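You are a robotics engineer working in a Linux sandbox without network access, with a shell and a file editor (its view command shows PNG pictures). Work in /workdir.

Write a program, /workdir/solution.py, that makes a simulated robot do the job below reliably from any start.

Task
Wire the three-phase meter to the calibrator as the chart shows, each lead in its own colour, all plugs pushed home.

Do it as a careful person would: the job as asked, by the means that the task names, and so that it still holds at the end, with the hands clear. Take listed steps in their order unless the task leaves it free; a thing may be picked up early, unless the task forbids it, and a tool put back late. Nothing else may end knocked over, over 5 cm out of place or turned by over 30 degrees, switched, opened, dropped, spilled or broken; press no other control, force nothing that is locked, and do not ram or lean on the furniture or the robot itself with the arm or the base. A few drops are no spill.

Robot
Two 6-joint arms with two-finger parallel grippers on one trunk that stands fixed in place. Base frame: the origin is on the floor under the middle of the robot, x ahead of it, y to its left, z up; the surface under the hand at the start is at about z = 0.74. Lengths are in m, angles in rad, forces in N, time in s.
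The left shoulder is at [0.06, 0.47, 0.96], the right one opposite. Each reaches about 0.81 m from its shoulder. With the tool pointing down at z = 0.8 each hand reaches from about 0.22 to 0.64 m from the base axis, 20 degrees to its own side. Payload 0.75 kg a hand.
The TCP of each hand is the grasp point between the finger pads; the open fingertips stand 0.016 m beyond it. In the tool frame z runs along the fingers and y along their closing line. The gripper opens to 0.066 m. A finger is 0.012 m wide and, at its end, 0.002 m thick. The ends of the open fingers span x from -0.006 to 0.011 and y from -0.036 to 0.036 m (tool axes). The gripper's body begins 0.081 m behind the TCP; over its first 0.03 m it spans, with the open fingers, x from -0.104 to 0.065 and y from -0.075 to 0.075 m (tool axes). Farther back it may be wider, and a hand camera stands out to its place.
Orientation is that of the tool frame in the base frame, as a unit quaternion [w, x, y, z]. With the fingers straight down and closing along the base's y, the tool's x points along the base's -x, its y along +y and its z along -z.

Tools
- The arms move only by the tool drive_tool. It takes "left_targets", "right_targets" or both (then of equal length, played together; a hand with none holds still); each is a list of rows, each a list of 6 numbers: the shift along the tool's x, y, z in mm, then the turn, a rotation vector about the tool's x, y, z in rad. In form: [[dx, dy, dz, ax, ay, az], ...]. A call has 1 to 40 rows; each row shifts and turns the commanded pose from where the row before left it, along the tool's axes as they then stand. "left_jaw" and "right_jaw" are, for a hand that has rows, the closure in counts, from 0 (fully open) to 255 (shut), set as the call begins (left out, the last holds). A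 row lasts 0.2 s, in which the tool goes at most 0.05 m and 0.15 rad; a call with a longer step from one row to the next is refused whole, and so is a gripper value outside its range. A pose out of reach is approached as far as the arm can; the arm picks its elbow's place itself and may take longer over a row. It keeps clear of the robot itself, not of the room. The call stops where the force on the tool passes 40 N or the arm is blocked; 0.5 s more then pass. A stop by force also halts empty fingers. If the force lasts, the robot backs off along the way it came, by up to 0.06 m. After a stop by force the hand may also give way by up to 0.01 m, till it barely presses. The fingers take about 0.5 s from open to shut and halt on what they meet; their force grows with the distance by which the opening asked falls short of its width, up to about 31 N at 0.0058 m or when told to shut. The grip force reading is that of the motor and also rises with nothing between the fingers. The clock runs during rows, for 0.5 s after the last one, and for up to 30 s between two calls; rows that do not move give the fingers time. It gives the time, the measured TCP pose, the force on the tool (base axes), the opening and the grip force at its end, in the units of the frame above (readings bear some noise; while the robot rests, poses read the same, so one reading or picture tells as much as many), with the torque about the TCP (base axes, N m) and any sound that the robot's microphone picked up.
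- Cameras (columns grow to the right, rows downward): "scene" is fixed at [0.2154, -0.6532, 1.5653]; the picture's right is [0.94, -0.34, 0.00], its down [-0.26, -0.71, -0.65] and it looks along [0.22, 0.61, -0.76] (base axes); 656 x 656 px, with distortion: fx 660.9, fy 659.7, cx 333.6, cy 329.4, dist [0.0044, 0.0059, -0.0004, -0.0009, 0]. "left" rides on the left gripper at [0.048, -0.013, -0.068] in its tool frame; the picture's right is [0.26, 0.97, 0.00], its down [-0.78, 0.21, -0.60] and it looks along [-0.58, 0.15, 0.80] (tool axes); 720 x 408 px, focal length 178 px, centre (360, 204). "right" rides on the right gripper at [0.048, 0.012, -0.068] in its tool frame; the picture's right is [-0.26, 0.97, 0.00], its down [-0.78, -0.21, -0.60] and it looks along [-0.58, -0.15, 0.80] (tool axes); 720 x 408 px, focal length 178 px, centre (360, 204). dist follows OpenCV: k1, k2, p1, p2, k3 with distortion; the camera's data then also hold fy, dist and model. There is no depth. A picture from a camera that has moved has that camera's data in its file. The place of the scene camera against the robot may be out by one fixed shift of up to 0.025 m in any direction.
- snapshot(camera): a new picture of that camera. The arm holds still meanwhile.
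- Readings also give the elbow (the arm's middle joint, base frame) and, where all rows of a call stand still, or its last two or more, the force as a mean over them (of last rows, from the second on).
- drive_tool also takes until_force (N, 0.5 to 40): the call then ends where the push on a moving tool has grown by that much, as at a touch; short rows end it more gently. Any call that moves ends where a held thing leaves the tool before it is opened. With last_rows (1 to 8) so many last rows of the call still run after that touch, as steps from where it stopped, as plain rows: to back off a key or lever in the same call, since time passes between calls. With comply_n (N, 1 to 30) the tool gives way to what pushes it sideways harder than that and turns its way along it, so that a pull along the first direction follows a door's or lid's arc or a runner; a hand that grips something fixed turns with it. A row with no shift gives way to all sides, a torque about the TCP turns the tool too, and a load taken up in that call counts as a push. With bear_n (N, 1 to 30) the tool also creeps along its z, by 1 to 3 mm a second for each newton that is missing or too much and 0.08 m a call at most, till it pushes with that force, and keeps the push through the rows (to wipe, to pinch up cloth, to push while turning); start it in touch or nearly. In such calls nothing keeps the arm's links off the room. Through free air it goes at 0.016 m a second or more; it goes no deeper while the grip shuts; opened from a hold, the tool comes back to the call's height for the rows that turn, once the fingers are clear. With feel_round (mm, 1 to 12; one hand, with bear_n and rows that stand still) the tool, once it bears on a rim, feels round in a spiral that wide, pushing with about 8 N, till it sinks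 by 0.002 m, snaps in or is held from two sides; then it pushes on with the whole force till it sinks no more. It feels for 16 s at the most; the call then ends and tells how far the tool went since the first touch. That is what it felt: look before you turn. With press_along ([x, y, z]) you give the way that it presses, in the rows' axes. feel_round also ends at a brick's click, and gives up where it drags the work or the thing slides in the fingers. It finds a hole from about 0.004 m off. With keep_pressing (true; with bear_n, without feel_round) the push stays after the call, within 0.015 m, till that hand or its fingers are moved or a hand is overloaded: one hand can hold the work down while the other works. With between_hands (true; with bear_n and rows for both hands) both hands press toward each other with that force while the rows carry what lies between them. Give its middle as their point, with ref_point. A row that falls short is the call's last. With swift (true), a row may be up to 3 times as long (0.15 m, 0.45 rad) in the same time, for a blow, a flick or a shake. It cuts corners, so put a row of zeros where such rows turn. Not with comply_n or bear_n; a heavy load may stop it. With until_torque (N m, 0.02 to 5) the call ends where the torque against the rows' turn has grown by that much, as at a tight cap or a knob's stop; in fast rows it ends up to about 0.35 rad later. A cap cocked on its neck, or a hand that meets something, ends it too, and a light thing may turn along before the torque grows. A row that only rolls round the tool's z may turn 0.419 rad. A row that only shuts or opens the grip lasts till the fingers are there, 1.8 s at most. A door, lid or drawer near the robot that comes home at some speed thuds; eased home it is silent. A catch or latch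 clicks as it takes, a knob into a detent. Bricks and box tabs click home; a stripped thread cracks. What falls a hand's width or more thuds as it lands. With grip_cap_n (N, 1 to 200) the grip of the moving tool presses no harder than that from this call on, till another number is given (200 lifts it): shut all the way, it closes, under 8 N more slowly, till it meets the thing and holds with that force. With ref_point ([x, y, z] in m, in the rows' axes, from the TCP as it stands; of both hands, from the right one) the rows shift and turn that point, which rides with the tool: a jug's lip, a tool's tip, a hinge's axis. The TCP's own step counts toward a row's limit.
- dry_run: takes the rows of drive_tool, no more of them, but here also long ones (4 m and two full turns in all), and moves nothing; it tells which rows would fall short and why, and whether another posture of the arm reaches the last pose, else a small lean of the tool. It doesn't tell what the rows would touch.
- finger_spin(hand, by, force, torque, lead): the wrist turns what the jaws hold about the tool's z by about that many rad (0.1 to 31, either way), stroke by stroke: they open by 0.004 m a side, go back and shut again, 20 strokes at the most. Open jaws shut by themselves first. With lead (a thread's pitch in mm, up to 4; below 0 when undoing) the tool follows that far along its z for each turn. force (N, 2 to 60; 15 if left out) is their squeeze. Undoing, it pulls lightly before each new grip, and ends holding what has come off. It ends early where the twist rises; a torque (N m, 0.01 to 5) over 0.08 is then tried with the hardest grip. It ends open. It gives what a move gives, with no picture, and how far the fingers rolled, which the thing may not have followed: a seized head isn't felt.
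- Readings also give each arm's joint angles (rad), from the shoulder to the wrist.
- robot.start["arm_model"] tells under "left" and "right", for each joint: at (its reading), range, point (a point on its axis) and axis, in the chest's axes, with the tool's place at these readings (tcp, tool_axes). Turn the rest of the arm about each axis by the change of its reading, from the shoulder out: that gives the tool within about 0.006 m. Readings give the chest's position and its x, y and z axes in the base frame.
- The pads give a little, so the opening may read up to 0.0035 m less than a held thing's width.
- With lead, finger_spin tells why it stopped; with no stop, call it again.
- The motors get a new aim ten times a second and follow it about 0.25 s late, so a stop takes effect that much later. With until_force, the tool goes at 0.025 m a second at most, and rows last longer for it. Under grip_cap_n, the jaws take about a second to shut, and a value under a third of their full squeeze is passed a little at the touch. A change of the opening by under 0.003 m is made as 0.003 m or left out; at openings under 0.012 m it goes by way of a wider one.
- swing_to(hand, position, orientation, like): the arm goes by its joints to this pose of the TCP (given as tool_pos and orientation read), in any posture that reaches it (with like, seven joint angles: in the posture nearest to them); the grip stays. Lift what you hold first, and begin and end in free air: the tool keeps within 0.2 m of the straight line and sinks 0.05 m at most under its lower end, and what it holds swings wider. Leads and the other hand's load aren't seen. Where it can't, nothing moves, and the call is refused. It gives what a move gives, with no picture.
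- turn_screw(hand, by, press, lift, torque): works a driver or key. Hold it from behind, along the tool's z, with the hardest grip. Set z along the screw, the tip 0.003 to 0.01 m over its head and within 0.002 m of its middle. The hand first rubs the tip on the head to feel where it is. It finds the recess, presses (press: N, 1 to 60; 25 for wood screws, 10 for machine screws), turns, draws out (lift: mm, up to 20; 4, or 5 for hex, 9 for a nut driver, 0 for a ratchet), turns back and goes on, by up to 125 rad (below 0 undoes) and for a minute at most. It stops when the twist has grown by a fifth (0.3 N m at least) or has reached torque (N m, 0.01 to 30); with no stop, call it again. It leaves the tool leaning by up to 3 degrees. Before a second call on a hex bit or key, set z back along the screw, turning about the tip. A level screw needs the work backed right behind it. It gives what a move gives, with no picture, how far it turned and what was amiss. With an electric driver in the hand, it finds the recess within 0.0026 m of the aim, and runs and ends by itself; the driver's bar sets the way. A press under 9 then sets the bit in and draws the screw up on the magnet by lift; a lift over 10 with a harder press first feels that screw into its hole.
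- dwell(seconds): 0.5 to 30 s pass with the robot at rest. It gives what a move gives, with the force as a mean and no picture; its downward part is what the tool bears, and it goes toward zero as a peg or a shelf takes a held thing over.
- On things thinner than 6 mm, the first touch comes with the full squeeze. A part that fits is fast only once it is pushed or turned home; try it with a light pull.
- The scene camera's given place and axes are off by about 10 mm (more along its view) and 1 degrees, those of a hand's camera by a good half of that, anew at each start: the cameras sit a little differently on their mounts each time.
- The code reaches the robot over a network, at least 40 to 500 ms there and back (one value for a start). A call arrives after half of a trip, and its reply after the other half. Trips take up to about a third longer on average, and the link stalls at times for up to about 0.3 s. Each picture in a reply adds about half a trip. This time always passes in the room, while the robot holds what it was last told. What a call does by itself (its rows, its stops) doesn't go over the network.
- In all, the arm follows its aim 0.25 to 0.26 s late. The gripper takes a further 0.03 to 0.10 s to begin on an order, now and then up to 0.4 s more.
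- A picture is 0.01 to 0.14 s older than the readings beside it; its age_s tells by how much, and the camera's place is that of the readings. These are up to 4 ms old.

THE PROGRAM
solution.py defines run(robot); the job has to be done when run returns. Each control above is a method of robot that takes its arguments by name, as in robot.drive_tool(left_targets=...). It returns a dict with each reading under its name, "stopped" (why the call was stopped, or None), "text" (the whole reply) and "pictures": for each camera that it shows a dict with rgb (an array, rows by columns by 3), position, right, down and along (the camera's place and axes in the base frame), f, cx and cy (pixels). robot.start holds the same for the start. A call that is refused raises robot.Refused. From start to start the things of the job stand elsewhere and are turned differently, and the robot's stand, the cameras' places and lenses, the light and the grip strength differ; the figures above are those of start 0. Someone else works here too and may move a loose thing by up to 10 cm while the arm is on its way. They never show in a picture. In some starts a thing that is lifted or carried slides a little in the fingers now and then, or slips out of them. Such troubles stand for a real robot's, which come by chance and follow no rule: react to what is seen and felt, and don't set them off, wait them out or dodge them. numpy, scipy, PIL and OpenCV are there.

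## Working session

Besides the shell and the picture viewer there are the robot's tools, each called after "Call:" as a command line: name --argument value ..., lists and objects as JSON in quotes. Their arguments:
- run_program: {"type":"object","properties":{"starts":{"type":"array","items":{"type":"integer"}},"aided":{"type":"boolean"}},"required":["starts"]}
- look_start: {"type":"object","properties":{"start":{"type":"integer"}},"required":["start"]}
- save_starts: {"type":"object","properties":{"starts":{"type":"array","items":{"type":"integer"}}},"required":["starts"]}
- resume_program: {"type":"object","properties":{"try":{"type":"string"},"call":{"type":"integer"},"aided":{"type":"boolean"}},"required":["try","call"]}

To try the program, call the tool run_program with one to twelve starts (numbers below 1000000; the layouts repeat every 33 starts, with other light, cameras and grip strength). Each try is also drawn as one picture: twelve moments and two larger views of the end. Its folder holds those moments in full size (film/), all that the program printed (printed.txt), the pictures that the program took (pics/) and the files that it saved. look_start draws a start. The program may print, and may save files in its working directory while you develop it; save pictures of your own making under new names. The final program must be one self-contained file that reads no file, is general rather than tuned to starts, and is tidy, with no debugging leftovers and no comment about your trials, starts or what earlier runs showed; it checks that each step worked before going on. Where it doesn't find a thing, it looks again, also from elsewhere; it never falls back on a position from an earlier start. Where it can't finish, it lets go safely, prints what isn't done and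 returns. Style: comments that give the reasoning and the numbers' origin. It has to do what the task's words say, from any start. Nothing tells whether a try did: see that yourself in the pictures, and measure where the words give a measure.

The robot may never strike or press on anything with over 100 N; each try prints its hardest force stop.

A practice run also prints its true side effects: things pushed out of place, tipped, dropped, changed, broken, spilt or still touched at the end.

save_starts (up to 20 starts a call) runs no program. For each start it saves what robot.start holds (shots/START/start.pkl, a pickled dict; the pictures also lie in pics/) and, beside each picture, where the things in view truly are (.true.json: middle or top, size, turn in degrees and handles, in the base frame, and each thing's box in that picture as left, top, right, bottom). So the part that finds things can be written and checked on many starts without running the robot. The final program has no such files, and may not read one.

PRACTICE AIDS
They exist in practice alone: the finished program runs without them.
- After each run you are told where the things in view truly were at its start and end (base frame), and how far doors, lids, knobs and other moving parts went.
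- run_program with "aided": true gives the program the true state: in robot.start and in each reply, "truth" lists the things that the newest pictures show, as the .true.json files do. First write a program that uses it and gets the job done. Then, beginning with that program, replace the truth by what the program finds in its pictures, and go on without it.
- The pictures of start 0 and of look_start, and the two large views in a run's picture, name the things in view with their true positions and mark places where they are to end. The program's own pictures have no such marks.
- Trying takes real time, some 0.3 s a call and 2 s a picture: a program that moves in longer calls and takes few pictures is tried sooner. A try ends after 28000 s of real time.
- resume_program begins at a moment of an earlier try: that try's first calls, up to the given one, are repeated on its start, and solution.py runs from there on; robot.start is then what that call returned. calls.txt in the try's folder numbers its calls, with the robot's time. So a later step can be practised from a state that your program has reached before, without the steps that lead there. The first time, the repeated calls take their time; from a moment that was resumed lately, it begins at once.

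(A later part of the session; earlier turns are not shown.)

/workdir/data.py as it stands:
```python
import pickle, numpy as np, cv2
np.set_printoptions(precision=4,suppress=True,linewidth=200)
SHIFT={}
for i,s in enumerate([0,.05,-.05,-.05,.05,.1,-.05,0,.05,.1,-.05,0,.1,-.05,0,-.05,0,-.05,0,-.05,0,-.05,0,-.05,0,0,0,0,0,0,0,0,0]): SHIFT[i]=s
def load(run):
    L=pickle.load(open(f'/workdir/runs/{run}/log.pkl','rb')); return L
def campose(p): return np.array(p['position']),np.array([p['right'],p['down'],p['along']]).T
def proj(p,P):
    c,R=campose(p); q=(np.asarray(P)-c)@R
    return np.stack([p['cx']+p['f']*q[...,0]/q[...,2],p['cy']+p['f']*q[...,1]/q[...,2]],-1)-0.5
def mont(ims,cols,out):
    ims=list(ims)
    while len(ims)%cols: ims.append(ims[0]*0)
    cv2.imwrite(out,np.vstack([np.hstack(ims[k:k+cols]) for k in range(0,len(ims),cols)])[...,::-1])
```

```bash
cd /workdir; cat src/40_rings.py src/50_chart.py src/60_plugs.py src/70_plan.py
```

```text
# ---------------------------------------------------------------- the sockets
# A unit's frame: origin amid its socket row, x into the unit, y to the left, z up.
# Sizes as measured on the units.

PITCH, RING, HOLE = 32 * MM, 8.8 * MM, 2.3 * MM
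SOCKETS = np.array([[0, (2.5 - k) * PITCH, 0] for k in range(6)])
SOCKET_HEIGHT = 36 * MM         # over the mat
TABLE = 0.74                    # roughly, as the robot's description gives it
CALIBRATOR, METER = 0, 1
CASES = [box((0, 110), (-102, 102), (-36, top)) for top in (54, 35)]


def find_rows(shot):
    """Rows of six socket rings in a picture: (whether the panel is light, their pixels)."""
    # Seen by a level camera that looks along x, rings on an upright panel are circles.
    focal = 200.0
    y, z = np.meshgrid(np.arange(420, -420, -1) / focal, np.arange(20, -230, -1) / focal)
    uv = shot.pixels(shot.camera[:3, 3] + np.stack([np.ones_like(y), y, z], -1))
    level = sample(shot.rgb, uv)
    radii = 5 * 1.12 ** np.arange(9)
    scores = roundness(level, shot.inside(uv), [((r, 0.65), (r * HOLE / RING, 0.35)) for r in radii])
    score, size = np.max(scores, 0), radii[np.argmax(scores, 0)]
    rows, cols = np.nonzero((score > 0.25) & (score == cv2.dilate(score, np.ones((11, 11)))))
    spots, sizes = np.c_[cols, rows].astype(float), size[rows, cols]
    found = []
    for a, b in itertools.permutations(range(len(spots)), 2):
        step = spots[b] - spots[a]
        if abs(step[1]) > 0.25 * step[0] or not 0.7 < step[0] / sizes[a] * RING / PITCH < 1.4:
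            continue
        row = [a, b]
        while len(row) < 6:
            step = spots[row[-1]] - spots[row[-2]]
            miss = np.linalg.norm((spots - spots[row[-1]] - step) * [1, 1.5], axis=1)
            if miss.min() > 0.14 * step[0]:
                break
            row.append(int(np.argmin(miss)))
        if len(row) == 6:
            between = sample(level, (spots[row[1:]] + spots[row[:-1]]) / 2).mean()
            ring = sample(level, spots[row] + sizes[row, None] * [0, 0.65]).mean()
            found.append((score[rows[row], cols[row]].mean(), between > ring, uv[rows[row], cols[row]]))
    return [(bool(light), uv) for _, light, uv in sorted(found, key=lambda row: -row[0])]


def measure_ring(shot, socket, reach):
    """The pixel of a socket's middle, sought within reach of its frame, and how clear it is.

    The panel is redrawn as seen from the front. Round the true middle the colours fall into
    concentric zones, so the share of their variance that such zones explain peaks there."""
    cell = 0.5 * MM
    half, span = 23, int(reach / cell) + 1
    y, z = np.meshgrid(*[np.arange(half + span, -half - span - 1, -1) * cell] * 2)
    points = apply(socket, np.stack([0 * y, y, z], -1))
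    seen = shot.visible(points, 0.7 * MM).astype(np.float32)
    if seen.sum() < 300:
        return None, 0.0
    patch = sample(shot.rgb, shot.pixels(points))
    patch = (patch - patch[seen > 0].mean(0)) * seen[..., None]
    r = np.hypot(*np.mgrid[-half:half + 1, -half:half + 1]) * cell
    bounds = [-MM, HOLE - 0.5 * MM, HOLE + 0.3 * MM, 3.6 * MM, RING - 1.3 * MM, RING - 0.4 * MM,
              RING + 0.4 * MM, RING + 1.2 * MM, RING + 2.4 * MM]
    discs = [np.clip((b - r) / cell + 0.5, 0, 1).astype(np.float32) for b in bounds]

    def sums(image, kernel):
        return cv2.filter2D(image, -1, kernel)[half:-half, half:-half]

    count, explained = sums(seen, discs[-1]) + 1e-3, 0
    for inner, outer in zip(discs, discs[1:]):
        explained = explained + (sums(patch, outer - inner) ** 2).sum(2) / (sums(seen, outer - inner) + 1)
    mean = (sums(patch, discs[-1]) ** 2).sum(2) / count
    share = (explained - mean) / (sums((patch ** 2).sum(2), discs[-1]) - mean + 30 * count)
    share *= count > 0.6 * discs[-1].sum()
    best = peak(share)
    if best is None or count[tuple(best.round().astype(int))] < 0.66 * discs[-1].sum():
        return None, 0.0
    dz, dy = (span - best) * cell
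    return shot.pixels(apply(socket, [0, dy, dz])), float(share.max())


class Bench:
    """Where the two units stand. Their socket rings also serve to calibrate the arms: the
    readings are up to 25 mm off, but by the same joint and camera errors all through the job."""

    def __init__(self):
        self.places = {}        # unit: x, y, z, heading
        self.rings = {}         # shot: units, socket numbers and pixels of the rings in it
        self.fingers = {}       # arm: what find_fingers gave

    def unit(self, unit, place=None):
        place = self.places[unit] if place is None else place
        return frame(place[:3], turn([0, 0, place[3]]))

    def socket(self, unit, number):
        return self.unit(unit) @ frame(SOCKETS[number])

    @property
    def mat(self):
        return np.mean([place[2] for place in self.places.values()]) - SOCKET_HEIGHT

    @property
    def middle(self):
        """A frame on the mat, between the two panels."""
        place = np.mean(list(self.places.values()), 0) - [0, 0, SOCKET_HEIGHT, 0]
        return self.unit(None, place)

    def cases(self):
        return [apply(self.unit(unit), CASES[unit]) for unit in self.places]

    def in_sight(self, shot, points, margin):
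        seen = shot.visible(points, margin)
        for case in self.cases():
            seen &= ~crosses(faces(case) - [0, 0, 0, margin], shot.camera[:3, 3], points)
        return seen

    def discover(self, shot):
        """Takes note of the socket rows in a picture; tells whether there were any."""
        found = {}
        for light, uv in find_rows(shot):
            ahead = shot.camera[:3, 3] + 0.2 * shot.rays(uv.mean(0))

            def misfit(d):
                return (shot.pixels(apply(self.unit(None, np.r_[ahead, 0] + d), SOCKETS)) - uv).ravel()

            d = solve(misfit, [0.2, 0.2, 0.2, 0.3], doubt=30)
            # The chart's dots form rows too, but higher up and about twice as far apart.
            place = np.r_[ahead, 0] + d
            if abs(place[2] - TABLE - SOCKET_HEIGHT) < 45 * MM and np.abs(misfit(d)).max() < 5:
                unit = CALIBRATOR if light else METER
                found.setdefault(unit, uv)
                self.places.setdefault(unit, place)
        if found:
            self.rings[shot] = (np.repeat(list(found), 6), np.tile(range(6), len(found)),
                                np.vstack(list(found.values())))
        return bool(found)

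    def measure(self, shot, reach):
        """Takes note of the rings within reach of where the picture should show them."""
        found = []
        for unit, number in itertools.product(self.places, range(6)):
            socket = self.socket(unit, number)
            eye = apply(inverse(socket), shot.camera[:3, 3])
            # A ring that is far off or seen at a glancing angle is under three pixels wide.
            if -eye[0] / (eye @ eye) * shot.f * RING > 3 and shot.visible(socket[None, :3, 3])[0]:
                uv, clear = measure_ring(shot, socket, reach)
                if clear > 0.55:
                    found.append((unit, number, uv))
        self.rings.pop(shot, None)
        if found:
            self.rings[shot] = tuple(np.array(column) for column in zip(*found))

    def adjust(self):
        """Fits the arms' errors and the units' places to all rings and fingertips seen."""
        arms, units = list(self.fingers), list(self.places)
        size = len(Arm.SPREAD)

        def unpack(x):
            errors = dict(zip(arms, x[:size * len(arms)].reshape(-1, size)))
            return errors, {u: self.places[u] + d for u, d in zip(units, x[size * len(arms):].reshape(-1, 4))}

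        def ring_misfits(errors, places):
            points = np.zeros((2, 6, 3))
            for unit in units:
                points[unit] = apply(self.unit(unit, places[unit]), SOCKETS)
            mounts = {arm: arm.mount(errors[arm]) for arm in arms}
            return [(shot.pixels(points[unit, number], shot.arm.pose(shot.joints, errors[shot.arm])
                                 @ mounts[shot.arm]) - uv).ravel()
                    for shot, (unit, number, uv) in self.rings.items()]

        def misfit(x):
            errors, places = unpack(x)
            # Rings are good to 0.3 px; the fingers' edge points share the errors of their model.
            return np.concatenate([r / 0.3 for r in ring_misfits(errors, places)]
                                  + [self.fingers[arm](arm.mount(errors[arm])) / 1.0 for arm in arms])

        x = np.r_[np.ravel([arm.errors for arm in arms]), np.zeros(4 * len(units))]
        spread = np.r_[np.tile(Arm.SPREAD, len(arms)), np.tile([0.1, 0.1, 0.1, 0.3], len(units))]
        errors, self.places = unpack(solve(misfit, spread, x, rounds=12))
        for arm in arms:
            arm.errors = errors[arm]
        for shot in self.rings:
            shot.locate()
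        return dict(zip(self.rings, ring_misfits(errors, self.places)))


# ------------------------------------------------------- colours and the chart

HUES = ("red", "yellow", "green", "blue")
COLOURS = HUES + ("white", "black")


def paint(rgb, grey, colour):
    """How much of a lead's colour a pixel has: about 0 for the grey given, 1 for the lead.

    Hues go by saturation (0.4 to 0.6 on the leads), which shade leaves alone. White and black
    go by brightness: they are about twice and half as bright as the mat."""
    r, g, b = np.moveaxis((rgb + 8) / (grey + 8), -1, 0).astype(np.float32)
    high, low = np.maximum(np.maximum(r, g), b), np.minimum(np.minimum(r, g), b)
    if colour == "white":
        return np.clip(np.log(low) / 0.6, -1, 1.2)
    if colour == "black":
        return np.clip(-np.log(high) / 0.6, -0.5, 2)
    lead, usual = {"red": (r - g - np.abs(g - b) / 2, 0.6), "yellow": (np.minimum(r, g) - b, 0.6),
                   "green": (g - np.maximum(r, b), 0.45), "blue": (b - np.maximum(r, g), 0.4)}[colour]
    return np.clip(lead / (high + 0.1) / usual, 0, 1.3)


def name_colour(rgb, paper):
    hue = max(HUES, key=lambda colour: paint(rgb, paper, colour))
    if paint(rgb, paper, hue) > 0.4:
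        return hue
    return "black" if paint(rgb, paper, "black") > 1 else "white"


def read_chart(shot, bench):
    """For each colour, its socket on the calibrator and on the meter; None if that isn't clear.

    The chart draws each lead as a line in its colour, from a dot in the upper row (the
    calibrator's sockets) to one in the lower row (the meter's). It leans back by 30 degrees
    behind the units, with dots of 9 mm radius 64 mm apart; the search leaves room round that."""
    board = bench.middle @ frame((0.125, 0, 0), turn([0, np.radians(30), 0]))
    y, z = np.meshgrid(np.arange(300, -300, -1) * MM, np.arange(300, 30, -1) * MM)
    points = apply(board, np.stack([0 * y, y, z], -1))
    image, seen = sample(shot.rgb, shot.pixels(points)), bench.in_sight(shot, points, 0.0)
    dots = roundness(image, seen, [((radius, 1),) for radius in (7.5, 8.5, 9.5)]).max(0)
    near = np.clip(cv2.dilate(dots, np.ones((5, 5))), 0, 0.6)
    pitches = np.arange(52, 76, 0.5)
    scores = np.array([sum(np.roll(near, -round(k * pitch), 1) for k in range(6)) for pitch in pitches])
    rows = []
    for _ in range(2):
        p, i, j = np.unravel_index(np.argmax(scores), scores.shape)
        columns = (j + np.arange(6) * pitches[p]).round().astype(int)
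        if scores[p, i, j] < 6 * 0.4 or columns[-1] >= image.shape[1] or not seen[i, columns].all():
            return None
        paper = np.median(image[i, columns[0]:columns[-1]], 0)
        spots = cv2.blur(image, (5, 5))[i, columns]
        rows.append((i, [name_colour(spot, paper) for spot in spots]))
        scores[:, max(i - 40, 0):i + 40] = 0
    (_, upper), (_, lower) = sorted(rows)
    if not set(upper) == set(lower) == set(COLOURS):
        return None
    return {colour: (upper.index(colour), lower.index(colour)) for colour in upper}


# ------------------------------------------------------------------ the plugs
# A plug's frame: origin amid its body, x toward the pin. Sizes as measured on the plugs.

THICK, FRONT, TIP, TAIL = 13 * MM, 14.5 * MM, 30 * MM, -27 * MM


def prism(x0, x1, half, radius):
    """A length of square section with rounded corners (round if radius is half); mm."""
    section = [(np.sign(c) * (half - radius) + radius * c, np.sign(s) * (half - radius) + radius * s)
               for a in np.radians(np.arange(11.25, 360, 22.5)) for c, s in [(np.cos(a), np.sin(a))]]
    return MM * np.array([(x, y, z) for x in (x0, x1) for y, z in section])


# The body, the three steps of the boot and the first bit of cable; the bare pin has no colour.
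PLUG = [prism(-14.4, 14.4, 6.35, 3), prism(-19.1, -14.4, 4, 4), prism(-23.5, -19.1, 3.6, 3.6),
        prism(-26.8, -23.5, 3, 3), prism(-35, -26.8, 1.9, 1.9)]
# By how many pixels a plug's colour bleeds over its edge.
BLEED = {"red": 0.5, "yellow": 1.0, "green": 0.5, "blue": 0.7, "white": 0.4, "black": -0.1}
# How far the table's top reaches, from the middle between the panels: x, then y.
MAT = ((-0.255, 0.18), (-0.42, 0.42))


class Sight:
    """One picture, searched for the plugs of one colour."""

    def __init__(self, shot, bench, colour):
        self.shot, self.bench, self.colour = shot, bench, colour
        eye = shot.camera[:3, 3]
        rays = shot.rays(np.mgrid[4:shot.rgb.shape[1]:8, 4:shot.rgb.shape[0]:8].reshape(2, -1).T)
        ground = eye + rays * (eye[2] - bench.mat) / np.maximum(-rays[:, 2:], 1e-3)
        x, y, _ = apply(inverse(bench.middle), ground).T
        on_mat = (x > -0.22) & (x < 0.07) & (np.abs(y) < 0.4) & bench.in_sight(shot, ground, 2 * MM)
        if on_mat.sum() < 20:
            raise Trouble("the picture shows no mat")
        self.grey = np.median(sample(shot.rgb, shot.pixels(ground[on_mat])), 0)
        self.paint = paint(shot.rgb, self.grey, colour)

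    def outline(self, pose, spacing):
        """The visible outline of a plug: points in its own frame, normals in the picture, and
        the share of the whole outline that they make up."""
        shot = self.shot
        points, normal, _ = shot.outline([apply(pose, solid) for solid in PLUG], spacing)
        local = apply(inverse(pose), points)
        real = local[:, 0] > -34 * MM       # the cable goes on
        keep = real & shot.visible(points, 0.5 * MM)
        if self.colour == "black":          # no contrast against a finger
            keep &= shot.visible(shot.camera[:3, 3] + 0.3 * shot.rays(shot.pixels(points) + 3 * normal))
        return local[keep], normal[keep], keep.sum() / max(real.sum(), 1)

    def scale(self, pose):
        """Pixels to a millimetre at a plug."""
        return self.shot.f * MM / max(apply(inverse(self.shot.camera), pose[:3, 3])[2], 0.03)

    def search(self, poses, shifts):
        """Of these poses, each with all these shifts, the one with most contrast at its outline."""
        scale = self.scale(poses[0])
        soft = cv2.GaussianBlur(self.paint, (0, 0), max(0.7 * scale, 0.5))
        best = (-np.inf, poses[0])
        for pose in poses:
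            local, normal, _ = self.outline(pose, max(2 * scale, 1.5))
            if len(local) > 8:
                uv = self.shot.pixels(apply(pose, local + shifts[:, None]))
                step = max(1.5 * scale, 1.2) * normal
                contrast = (sample(soft, uv - step) - sample(soft, uv + step)).clip(-1, 0.6).mean(1)
                if contrast.max() > best[0]:
                    best = (contrast.max(), pose @ frame(shifts[np.argmax(contrast)]))
        return best[1]

    def fit(self, pose, spread):
        """The pose refined on the outline's edges, and the share of the outline that agrees.

        spread is how far each of its shifts and turns may plausibly go."""
        scale, d, agree = self.scale(pose), np.zeros(6), 0.0
        for reach in (2.0, 1.2, 0.8):
            now = nudge(pose, d)
            local, normal, share = self.outline(now, 2)
            if share < 0.3 or len(local) < 12:
                return pose, 0.0
            uv = self.shot.pixels(apply(now, local))
            offset, rise = find_edges(-self.paint, uv, normal, max(round(2 * reach * scale) / 2, 1.5))
            clear = rise > 0.15
            edge = uv + (offset[:, None] - BLEED[self.colour]) * normal
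            noise = max(0.5 * reach * scale, 0.6)

            def misfit(d):
                return ((self.shot.pixels(apply(nudge(pose, d), local)) - edge) * normal).sum(1)

            d = solve(lambda d: misfit(d)[clear] / noise, spread, d, doubt=1.0)
            agree = np.mean(clear & (np.abs(misfit(d)) < max(0.6 * scale, 0.8)))
        pose = nudge(pose, d)
        core = apply(pose, box(range(-24, 13, 2), (-1.5, 0, 1.5), [0]))
        core = core[self.shot.visible(core, 0.5 * MM)]
        filled = len(core) > 8 and np.percentile(sample(self.paint, self.shot.pixels(core)), 25) > 0.4
        return pose, agree * filled

    def ground_plan(self, height):
        """The picture redrawn from above at 1 mm a cell, for things at that height over the
        mat: each cell's place, its pixel and whether it is in good view."""
        x, y = np.meshgrid(*(np.arange(a, b, MM) for a, b in MAT), indexing="ij")
        places = apply(self.bench.middle, np.stack([x, y, 0 * x + height], -1))
        some = places[::3, ::3]
        seen = self.bench.in_sight(self.shot, some, MM)
        seen &= np.linalg.norm(some - self.shot.camera[:3, 3], axis=-1) < 0.33     # a cable is 2 px wide
        return places, self.shot.pixels(places), seen.repeat(3, 0).repeat(3, 1)[:len(x), :x.shape[1]]

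    def lying(self, near=None):
        """The plugs that lie on the mat, clearest first; with near, only those within 25 mm."""
        places, uv, seen = self.ground_plan(THICK / 2)
        plan = sample(self.paint, uv)
        if near is not None:
            seen &= np.linalg.norm(places - near[:3, 3], axis=-1) < 45 * MM
        # A plug's body is what holds a disc of 9 mm, as no cable does, but none of 35 mm.
        small, large = (cv2.morphologyEx(plan, cv2.MORPH_OPEN, cv2.getStructuringElement(cv2.MORPH_ELLIPSE, (k, k)))
                        for k in (9, 35))
        blobs = cv2.GaussianBlur((small - large) * seen * (small > 0.4), (0, 0), 5)
        found = []
        for _ in range(10):
            i, j = np.unravel_index(np.argmax(blobs), blobs.shape)
            if blobs[i, j] < 0.15:
                break
            blobs[max(i - 16, 0):i + 17, max(j - 16, 0):j + 17] = 0
            poses = [frame(places[i, j], turn(a * UP)) for a in np.radians(range(0, 360, 10))]
            pose = self.search(poses, box(range(-14, 15, 2), np.arange(-6, 7, 1.5), [0]))
            # It may rest on a cable, a little higher or at a slope.
            pose, agree = self.fit(pose, [3 * MM, 3 * MM, 0.7 * MM, 0.05, 0.04, 0.15])
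            if agree > 0.72 and all(apart(pose, other) > 10 * MM for _, other in found):
                found.append((agree, pose))
        self.agree = [a for a, _ in sorted(found, key=lambda plug: -plug[0])]
        return [pose for _, pose in sorted(found, key=lambda plug: -plug[0])
                if near is None or apart(pose, near) < 25 * MM]

    def clutter(self):
        """From above, at 1 mm a cell: 1 where something thin lies or the mat ends, 0.3 where unseen."""
        _, uv, seen = self.ground_plan(2 * MM)
        plan = cv2.GaussianBlur(sample(self.shot.rgb, uv), (0, 0), 1).astype(np.uint8)
        bare = cv2.medianBlur(plan, 21).astype(np.float32)
        hue = bare / self.grey
        marked = (np.abs(plan / (bare + 1) - 1).max(2) > 0.15) | (hue.max(2) > 1.2 * hue.min(2))
        return np.where(seen, marked, 0.3).astype(np.float32)


# ------------------------------------------------------- choosing how to hold

GAP = 23 * MM       # leaves 4 to 5 mm both to the plug and to neighbours 28 mm away
# Above the fingers: their rail, its motor and the camera, within the bounds given for the gripper.
HOUSING = [box((-35, 35), (-75, 75), (-81, -111)), box((-104, -35), (-35, 35), (-81, -140)),
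           box((35, 65), (-30, 30), (-58, -90))]
SKIN = np.unique(np.vstack([np.linspace(a, b, 9) for solid in finger_solids(GAP) + HOUSING
                            for a, b in itertools.combinations(solid, 2)]).round(4), axis=0)
PLUG_BOX = box((TAIL / MM, FRONT / MM), (-6.5, 6.5), (-6.5, 6.5))
# What stands beyond the ends of the table isn't known, so the hands keep off a wall there.
WALLS = [box((-300, 300), (side * 422, side * 700), (0, 90)) for side in (1, -1)]
FLOOR = box((-400, 400), (-700, 700), (-50, 0))


def clearance(hand, T, corners):
    """The distance from a hand to a box whose corners are given in the frame T."""
    points = apply(inverse(T) @ hand, SKIN)
    out = np.maximum(corners.min(0) - points, points - corners.max(0))
    return (np.linalg.norm(out.clip(0), axis=1) + out.max(1).clip(None, 0)).min()


def awkwardness(arm, hand, obstacles):
    """What speaks against a pose, on a scale where 10 is fair; infinite if it is no good.
    An obstacle is a frame, a box in it and the room that the hand had better leave it."""
    ease = arm.ease(hand)
    if ease < 0.04:
        return np.inf
    cost = 0.3 * abs(np.degrees(np.arcsin(hand[2, 1]))) + 600 * max(0.065 - ease, 0)
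    for T, corners, wanted in obstacles:
        if corners is not PLUG_BOX or apart(T, hand) < 0.13:
            room = clearance(hand, T, corners)
            cost += 2 * max(wanted - room, 0) / MM if room > wanted / 4 else np.inf
    return cost


def hand_on(plug, tilt, roll, mat):
    """The hand round a plug on the mat: the fingertips 1.2 mm over the mat at their lowest,
    and 2 mm behind the body's middle, which keeps them off the panel later."""
    axes = hand_at((0, 0, 0), tilt, np.degrees(heading(plug)), roll)[:3, :3]
    lowest = (np.vstack(finger_solids(GAP, [WEDGE])) @ axes[2]).min()
    floor = max(mat, plug[2, 3] - THICK / 2)
    pad = np.array([2.5 * MM, 0, 0])
    pad[2] = (lowest + THICK / 2 - 1.2 * MM - axes[2, 0] * pad[0]) / axes[2, 2]
    return frame(np.r_[apply(plug, [-2 * MM, 0, 0])[:2], floor + THICK / 2] - axes @ pad, axes)


def grip_of(hand, plug):
    """A plug's pose in the hand once the fingers have slid it to their middle and turned it flat
    between them. Rolled onto an edge by that, it stands higher."""
    sine = abs(hand[2, 1])
    local = inverse(hand) @ lifted(plug, THICK / 2 * (sine + np.sqrt(1 - sine ** 2) - 1))
    level = hand[:3, :3].T @ (hand[:3, 1] * [1, 1, 0])
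    along = local[:3, 0] * [1, 0, 1] / np.hypot(local[0, 0], local[2, 0])
    return frame(local[:3, 3] - level * local[1, 3] / level[1], np.c_[along, [0, 1, 0], np.cross(along, [0, 1, 0])])


def best_hold(arm, grip, target, obstacles):
    """(awkwardness, hand) that bring a held plug to target; it may roll about its own axis."""
    hands = [target @ frame(axes=turn([roll, 0, 0])) @ inverse(grip) for roll in np.radians(range(-24, 25, 6))]
    return min(((awkwardness(arm, hand, obstacles), hand) for hand in hands), key=lambda pair: pair[0])


def best_grasp(arm, plug, target, obstacles, mat):
    """(awkwardness, hand) to take a plug up in such a way that it can be brought to target."""
    best = (np.inf, None)
    for tilt in (22, 30, 14, 4):    # at about 20 degrees the fingers' front is parallel to a panel
        hands = [hand_on(plug, tilt, roll, mat) for roll in range(-18, 19, 6)]
        cost, hand = min(((awkwardness(arm, hand, obstacles), hand) for hand in hands), key=lambda pair: pair[0])
        cost += 0.4 * abs(tilt - 22)
        if cost < best[0] and target is not None:
            cost += best_hold(arm, grip_of(hand, plug), target, obstacles)[0]
        if cost < best[0]:
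            best = (cost, hand)
    return best


def backed(hand, distance):
    """The hand drawn back along its fingers."""
    return hand @ frame((0, 0, -distance))


def lifted(hand, height):
    return frame(height * UP) @ hand
```

```bash
cd /workdir; cat tmp/devhook.py tmp/exp.py tmp/run1.py tmp/run2.py dev.py
```

```text
# ---- development only
import pickle, time, traceback, os
np.set_printoptions(precision=2, suppress=True, linewidth=250)
DEV = {"calls": 0, "t": 0.0, "shots": [], "log": None, "robot": None, "start": None}


def fmt(v):
    if isinstance(v, np.ndarray) and v.shape == (4, 4):
        r = np.degrees(turn_of(v[:3, :3]))
        return "<%.1f %.1f %.1f | %.1f %.1f %.1f>" % (*(v[:3, 3] * 1000), *r)
    if isinstance(v, float):
        return "%.4g" % v
    return str(v)


def note(*a, **k):
    if DEV["log"] is None:
        DEV["log"] = open("note.txt", "w")
    DEV["log"].write("%d %.0fs " % (DEV["calls"], DEV["t"]) + " ".join(fmt(v) for v in a) + "\n")
    DEV["log"].flush()
    for n, v in k.items():
        np.save("%s_%d.npy" % (n, DEV["calls"]), v)


class Spy:
    def __init__(self, robot):
        self.robot, self.start, self.Refused = robot, robot.start, robot.Refused

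    def __getattr__(self, name):
        def call(**k):
            DEV["calls"] += 1
            r = getattr(self.robot, name)(**k)
            DEV["t"] = r.get("time_s", DEV["t"])
            extra = [l for l in r["text"].split("\n") if l and not l.startswith(("left", "right", "chest", "time", "stops so", "head pan"))]
            if extra and name != "snapshot":
                note("TEXT", extra)
            if r.get("truth") and name == "snapshot":
                DEV["truth"] = r["truth"]
            return r
        return call


_look = Arm.look


def look(self):
    picture = self.robot.snapshot(camera=self.name)["pictures"][self.name]
    shot = self.shot(picture)
    job = DEV.get("job")
    pickle.dump(dict(hand=self.name, picture=dict(picture), q=self.q, gap=self.gap, errors=self.errors.copy(),
                     places=dict(job.bench.places), seated=set(job.seated), truth=DEV.pop("truth", None)),
                open("shot_%04d.pkl" % DEV["calls"], "wb"))
    return shot


Arm.look = look
KEEP = ("errors", "sag", "lead", "aim", "q_aim", "q", "read", "gap", "force")


def checkpoint(job):
    state = dict(arms=[{k: getattr(a, k) for k in KEEP} for a in job.arms], places=job.bench.places, start=DEV["start"],
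                 job={k: v for k, v in job.__dict__.items() if k not in ("arms", "bench", "working")},
                 working=job.working and job.working.name, calls=DEV["calls"])
    pickle.dump(state, open("state_%04d.pkl" % DEV["calls"], "wb"))
    note("checkpoint")


def dev_job(robot, state=None):
    spy = Spy(robot)
    if state:
        state = pickle.load(open(state, "rb"))
        spy.start = state["start"]
    DEV["start"] = {k: ({c: dict(p) for c, p in v.items()} if k == "pictures" else v) for k, v in spy.start.items()}
    pickle.dump(DEV["start"], open("start.pkl", "wb"))
    job = DEV["job"] = Job(spy)
    if state:
        for a, s in zip(job.arms, state["arms"]):
            a.__dict__.update(s)
        job.bench.places = state["places"]
        job.__dict__.update(state["job"])
        job.working = {a.name: a for a in job.arms}.get(state["working"])
        DEV["calls"] = state["calls"]
    return job


def raw(arm, home, grip, tag, rows, **k):
    r = arm.robot.drive_tool(**{arm.name + "_targets": rows}, **k)
    arm.take(r)
    note(tag, inverse(home) @ arm.pose() @ grip, arm.force, r[arm.name + "_wrist_torque"], r["stopped"], r[arm.name + "_gripper_force"])
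    return r


def true_x(arm, colour):
    t = arm.robot.snapshot(camera=arm.name).get("truth") or []
    note("truth", [(x["centre"], x["yaw"], x["tilt"]) for x in t if x["name"] == colour + " plug" and x["centre"][2] > 0.77])


def push_bear(job, arm, colour, unit, grip, hand, home):
    along = (arm.pose()[:3, :3].T @ home[:3, 0]).tolist()
    for n in (12, 16, 20, 24, 28, 30):
        raw(arm, home, grip, "bear %d" % n, [[0] * 6] * 20, bear_n=n, press_along=along)
        true_x(arm, colour)


def resumed(robot, path):
    job = dev_job(robot, path)
    return (job, job.working) + job.held


def rows_to(arm, aims):
    poses = [arm.aim] + [arm.chain.forward(q) for q in aims]
    steps = [inverse(a) @ b for a, b in zip(poses, poses[1:])]
    arm.aim, arm.q_aim = poses[-1], aims[-1]
    return [np.r_[T[:3, 3] / MM, turn_of(T[:3, :3])].tolist() for T in steps]



KJ = np.array([77., 230, 230, 55, 90, 30])


def m_wig(roll=0.0, twist=0.0, tmax=8.6, levels=(8, 12, 15, 18, 21, 24, 27, 30), sign=1):
    def go(arm, home, grip, hand):
        way, side = home[:3, 0], -arm.side * home[:3, 1]
        hand = frame(-3 * MM * way) @ hand
        pivot = frame(apply(home, [FRONT + 3 * MM, 0, 0]), home[:3, :3])
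        q = arm.joints_for(hand)[0]
        J = arm.chain.forward(q, True)[1]
        sway = [arm.joints_for(pivot @ frame(axes=turn([roll * np.sin(a), twist * np.sin(a), twist * np.cos(a)])) @ inverse(pivot) @ hand)[0] - q
                for a in np.arange(8) * np.pi / 2] if roll or twist else []
        fix, trace = np.zeros(3), []
        for n in levels:
            lateral = max((abs(J[:3, 0] @ way) * n - tmax) / abs(J[:3, 0] @ side), 0)
            want = sign * (n * way + lateral * side)
            aim = q - arm.sag + J[:3].T @ (want + fix) / KJ
            aims = list(np.linspace(arm.q_aim, aim, 3 if sign > 0 else 5)[1:]) + [aim + d for d in sway] + [aim] * 2
            r = arm.robot.drive_tool(**{arm.name + "_targets": rows_to(arm, aims)})
            arm.take(r)
            trace.append("%d:%.0f/%.0f/%.0f@%.1f,%.1f,%.1f" % (n, *-arm.force, *(inverse(home) @ arm.pose() @ grip)[:3, 3] * 1000))
            if r["stopped"] or "snap" in r["text"] or (hand - arm.pose())[:3, 3] @ way > 12 * MM:
                break
            fix += 0.3 * (want + arm.force)
        note("wig", roll, twist, *trace, r["stopped"])
        return r
    return go


def trials(methods, job, arm, colour, unit, grip, hand, home):
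    way = home[:3, 0]
    for method in methods:
        true_x(arm, colour)
        r = method(arm, home, grip, hand)
        note("==>", "SNAP" if "snap" in r["text"] else "no")
        true_x(arm, colour)
        if r["stopped"]:
            arm.aim, arm.q_aim = arm.read, arm.q
        if method is methods[-1]:
            return
        arm.press(hand, 0 * way, 6)
        m_wig(roll=0.1, sign=-1)(arm, home, grip, hand)
        arm.move(frame(-50 * MM * way) @ hand, learn=False)
        grip = job.check_grip(arm, colour, grip)
        hand = best_hold(arm, grip, home, job.obstacles())[1]
        for distance in (42, 36, 30, 25, 20):
            arm.move(frame(-distance * MM * way) @ hand, stride=5 * MM)
        arm.press(frame(-9 * MM * way) @ hand, 3 * way, 5)
        note("enter", inverse(home) @ arm.pose() @ grip, arm.force)


def run(robot):
    job = dev_job(robot)
    try:
        job.prepare()
        for colour in job.order[:2]:
            job.wire(colour)
        checkpoint(job)
        job.overlook((0.42, 0.0, 0))
        job.park(job.working)
    except Exception:
        note(traceback.format_exc())
        print(traceback.format_exc()[-300:])


def run(robot):
    job = dev_job(robot, "/workdir/runs/015_start0/state_0127.pkl")
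    DEV["push"] = lambda *a: trials([m_wig(), m_wig(roll=0.1), m_wig(twist=0.015), m_wig(roll=0.05), m_wig(twist=0.025), m_wig()], *a)
    try:
        job.step("red")
    except Exception:
        note(traceback.format_exc()[-300:])
import sys, glob, types, time
from data import *
S=types.ModuleType('S'); exec(compile(''.join(open(f).read() for f in sorted(glob.glob('/workdir/src/*.py'))),'/workdir/solution.py','exec'),S.__dict__)
globals().update({k:v for k,v in S.__dict__.items() if not k.startswith('__')})
GAP={'f100':.0401,'f255':0.,'xfer':.0269,'far':.013,'near':.013,'pre':.0269,'pre2':.0269,'f150':.0269}
class Fake:
    def __init__(s,start): s.start=start
def survey(run):
    L=load(run); arms={h:Arm(Fake(L[0][2]),h) for h in HANDS}; shots={h:[] for h in HANDS}
    for n,c,r in L[1:]:
        a=arms[c]; a.gap=GAP.get(n,.066); s=a.shot(r['pictures'][c]); s.name=n; s.truth=r.get('truth'); shots[c].append(s)
    return arms,shots
def calibrated(run,names=('look2','look0','look1','cal','far','near','xfer'),verbose=False):
    arms,shots=survey(run); B=Bench()
    for h in ('right','left'):
        a=arms[h]; B.fingers[a]=find_fingers(a,[s for s in shots[h] if s.name in('f100','look3','f150')])
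        use=[s for n in names for s in shots[h] if s.name==n]
        for k,s in enumerate(use):
            s.locate()
            if k==0: assert B.discover(s)
            else: B.measure(s,12*MM if k<5 else 6*MM)
            if k<5 or k==len(use)-1: B.adjust()
        for s in use: s.locate(); B.measure(s,3*MM)
        R=B.adjust(); r=np.abs(np.concatenate([v for s,v in R.items() if s.arm is a])); f=B.fingers[a](a.mount())
        if verbose: print(run,h[0],len(r)//2,'med %.2f p90 %.2f'%(np.median(r),np.percentile(r,90)),'fing %.2f'%np.median(np.abs(f)),(a.errors*1000).round(1))
    for h in HANDS:
        for s in shots[h]: s.locate()
    return arms,shots,B
def cached(run):
    try: e,pl=pickle.load(open(f'/workdir/tmp/cal_{run}.pkl','rb'))
    except FileNotFoundError:
        arms,shots,B=calibrated(run); e,pl={h:arms[h].errors for h in HANDS},B.places; pickle.dump((e,pl),open(f'/workdir/tmp/cal_{run}.pkl','wb'))
    arms,shots=survey(run); B=Bench(); B.places=pl
    for h in HANDS:
        arms[h].errors=e[h]
        for s in shots[h]: s.locate()
    return arms,shots,B
RUNS=[f'010_start{s}' for s in(1,3,5,13)]+[f'009_start{s}' for s in (1,3,5,7,13,20)]
PLUG_Y={'blue':(.311,.283),'red':(.255,.227),'green':(.199,.171),'yellow':(-.311,-.339),'white':(-.367,-.395),'black':(-.423,-.451)}
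def true_plugs(B,col):
    """initial plugs in the calibrated frame (relative to the units)"""
    if col in('blue','red','green'): T,y0=B.unit(0),.0345
    else: T,y0=B.unit(1),-.1755
    return [T@frame([.0321,y-y0-.0006,-.0295]) for y in PLUG_Y[col]]
def crop_overlay(s,poses,centre=None,half=70,sc=4,gamma=1.0,img=None,cols=[(255,0,255),(0,255,255),(255,255,0)]):
    c=s.pixels((poses[0] if centre is None else centre)[:3,3]).round().astype(int)
    im=s.rgb if img is None else np.repeat(img[...,None],3,2)
    M=np.array([[sc,0,-(c[0]-half)*sc+(sc-1)/2],[0,sc,-(c[1]-half)*sc+(sc-1)/2]],float)
    im=cv2.warpAffine(im,M,(2*half*sc,2*half*sc),flags=cv2.INTER_CUBIC)
    im=(255*(im.clip(0,255)/255)**gamma).astype(np.uint8)
    for k,P in enumerate(poses):
        pts,n,_=s.outline([apply(P,q) for q in PLUG]+[apply(P,prism(15,30,2,2))],2.5)
        for uv,v in zip(s.pixels(pts)@M[:,:2].T+M[:,2],s.visible(pts)):
            if v: cv2.circle(im,(int(round(uv[0])),int(round(uv[1]))),1,cols[k%len(cols)],-1)
    return im[::-1,::-1].copy()

def reload_shot(run, n):
    """shot n of a dev run -> (shot, bench, record)"""
    d=pickle.load(open(f'/workdir/runs/{run}/shot_{n:04d}.pkl','rb'))
    st=pickle.load(open(f'/workdir/runs/{run}/start.pkl','rb'))
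    a=Arm(Fake(st),d['hand']); a.errors=d['errors']; a.q=d['q']; a.gap=d['gap']
    B=Bench(); B.places=d['places']
    return a.shot(d['picture']),B,d
def shots_of(run):
    return [int(f[-8:-4]) for f in sorted(glob.glob(f'/workdir/runs/{run}/shot_*.pkl'))]
def save(ims,cols=None,path='/workdir/tmp/a.png'):
    import os
    if os.path.exists(path): os.remove(path)
    cols=cols or len(ims); h=max(i.shape[0] for i in ims); w=max(i.shape[1] for i in ims)
    out=np.zeros((h*-(-len(ims)//cols),w*cols,3),np.uint8)
    for k,i in enumerate(ims): out[k//cols*h:k//cols*h+i.shape[0],k%cols*w:k%cols*w+i.shape[1]]=i
    cv2.imwrite(path,out[...,::-1])
```

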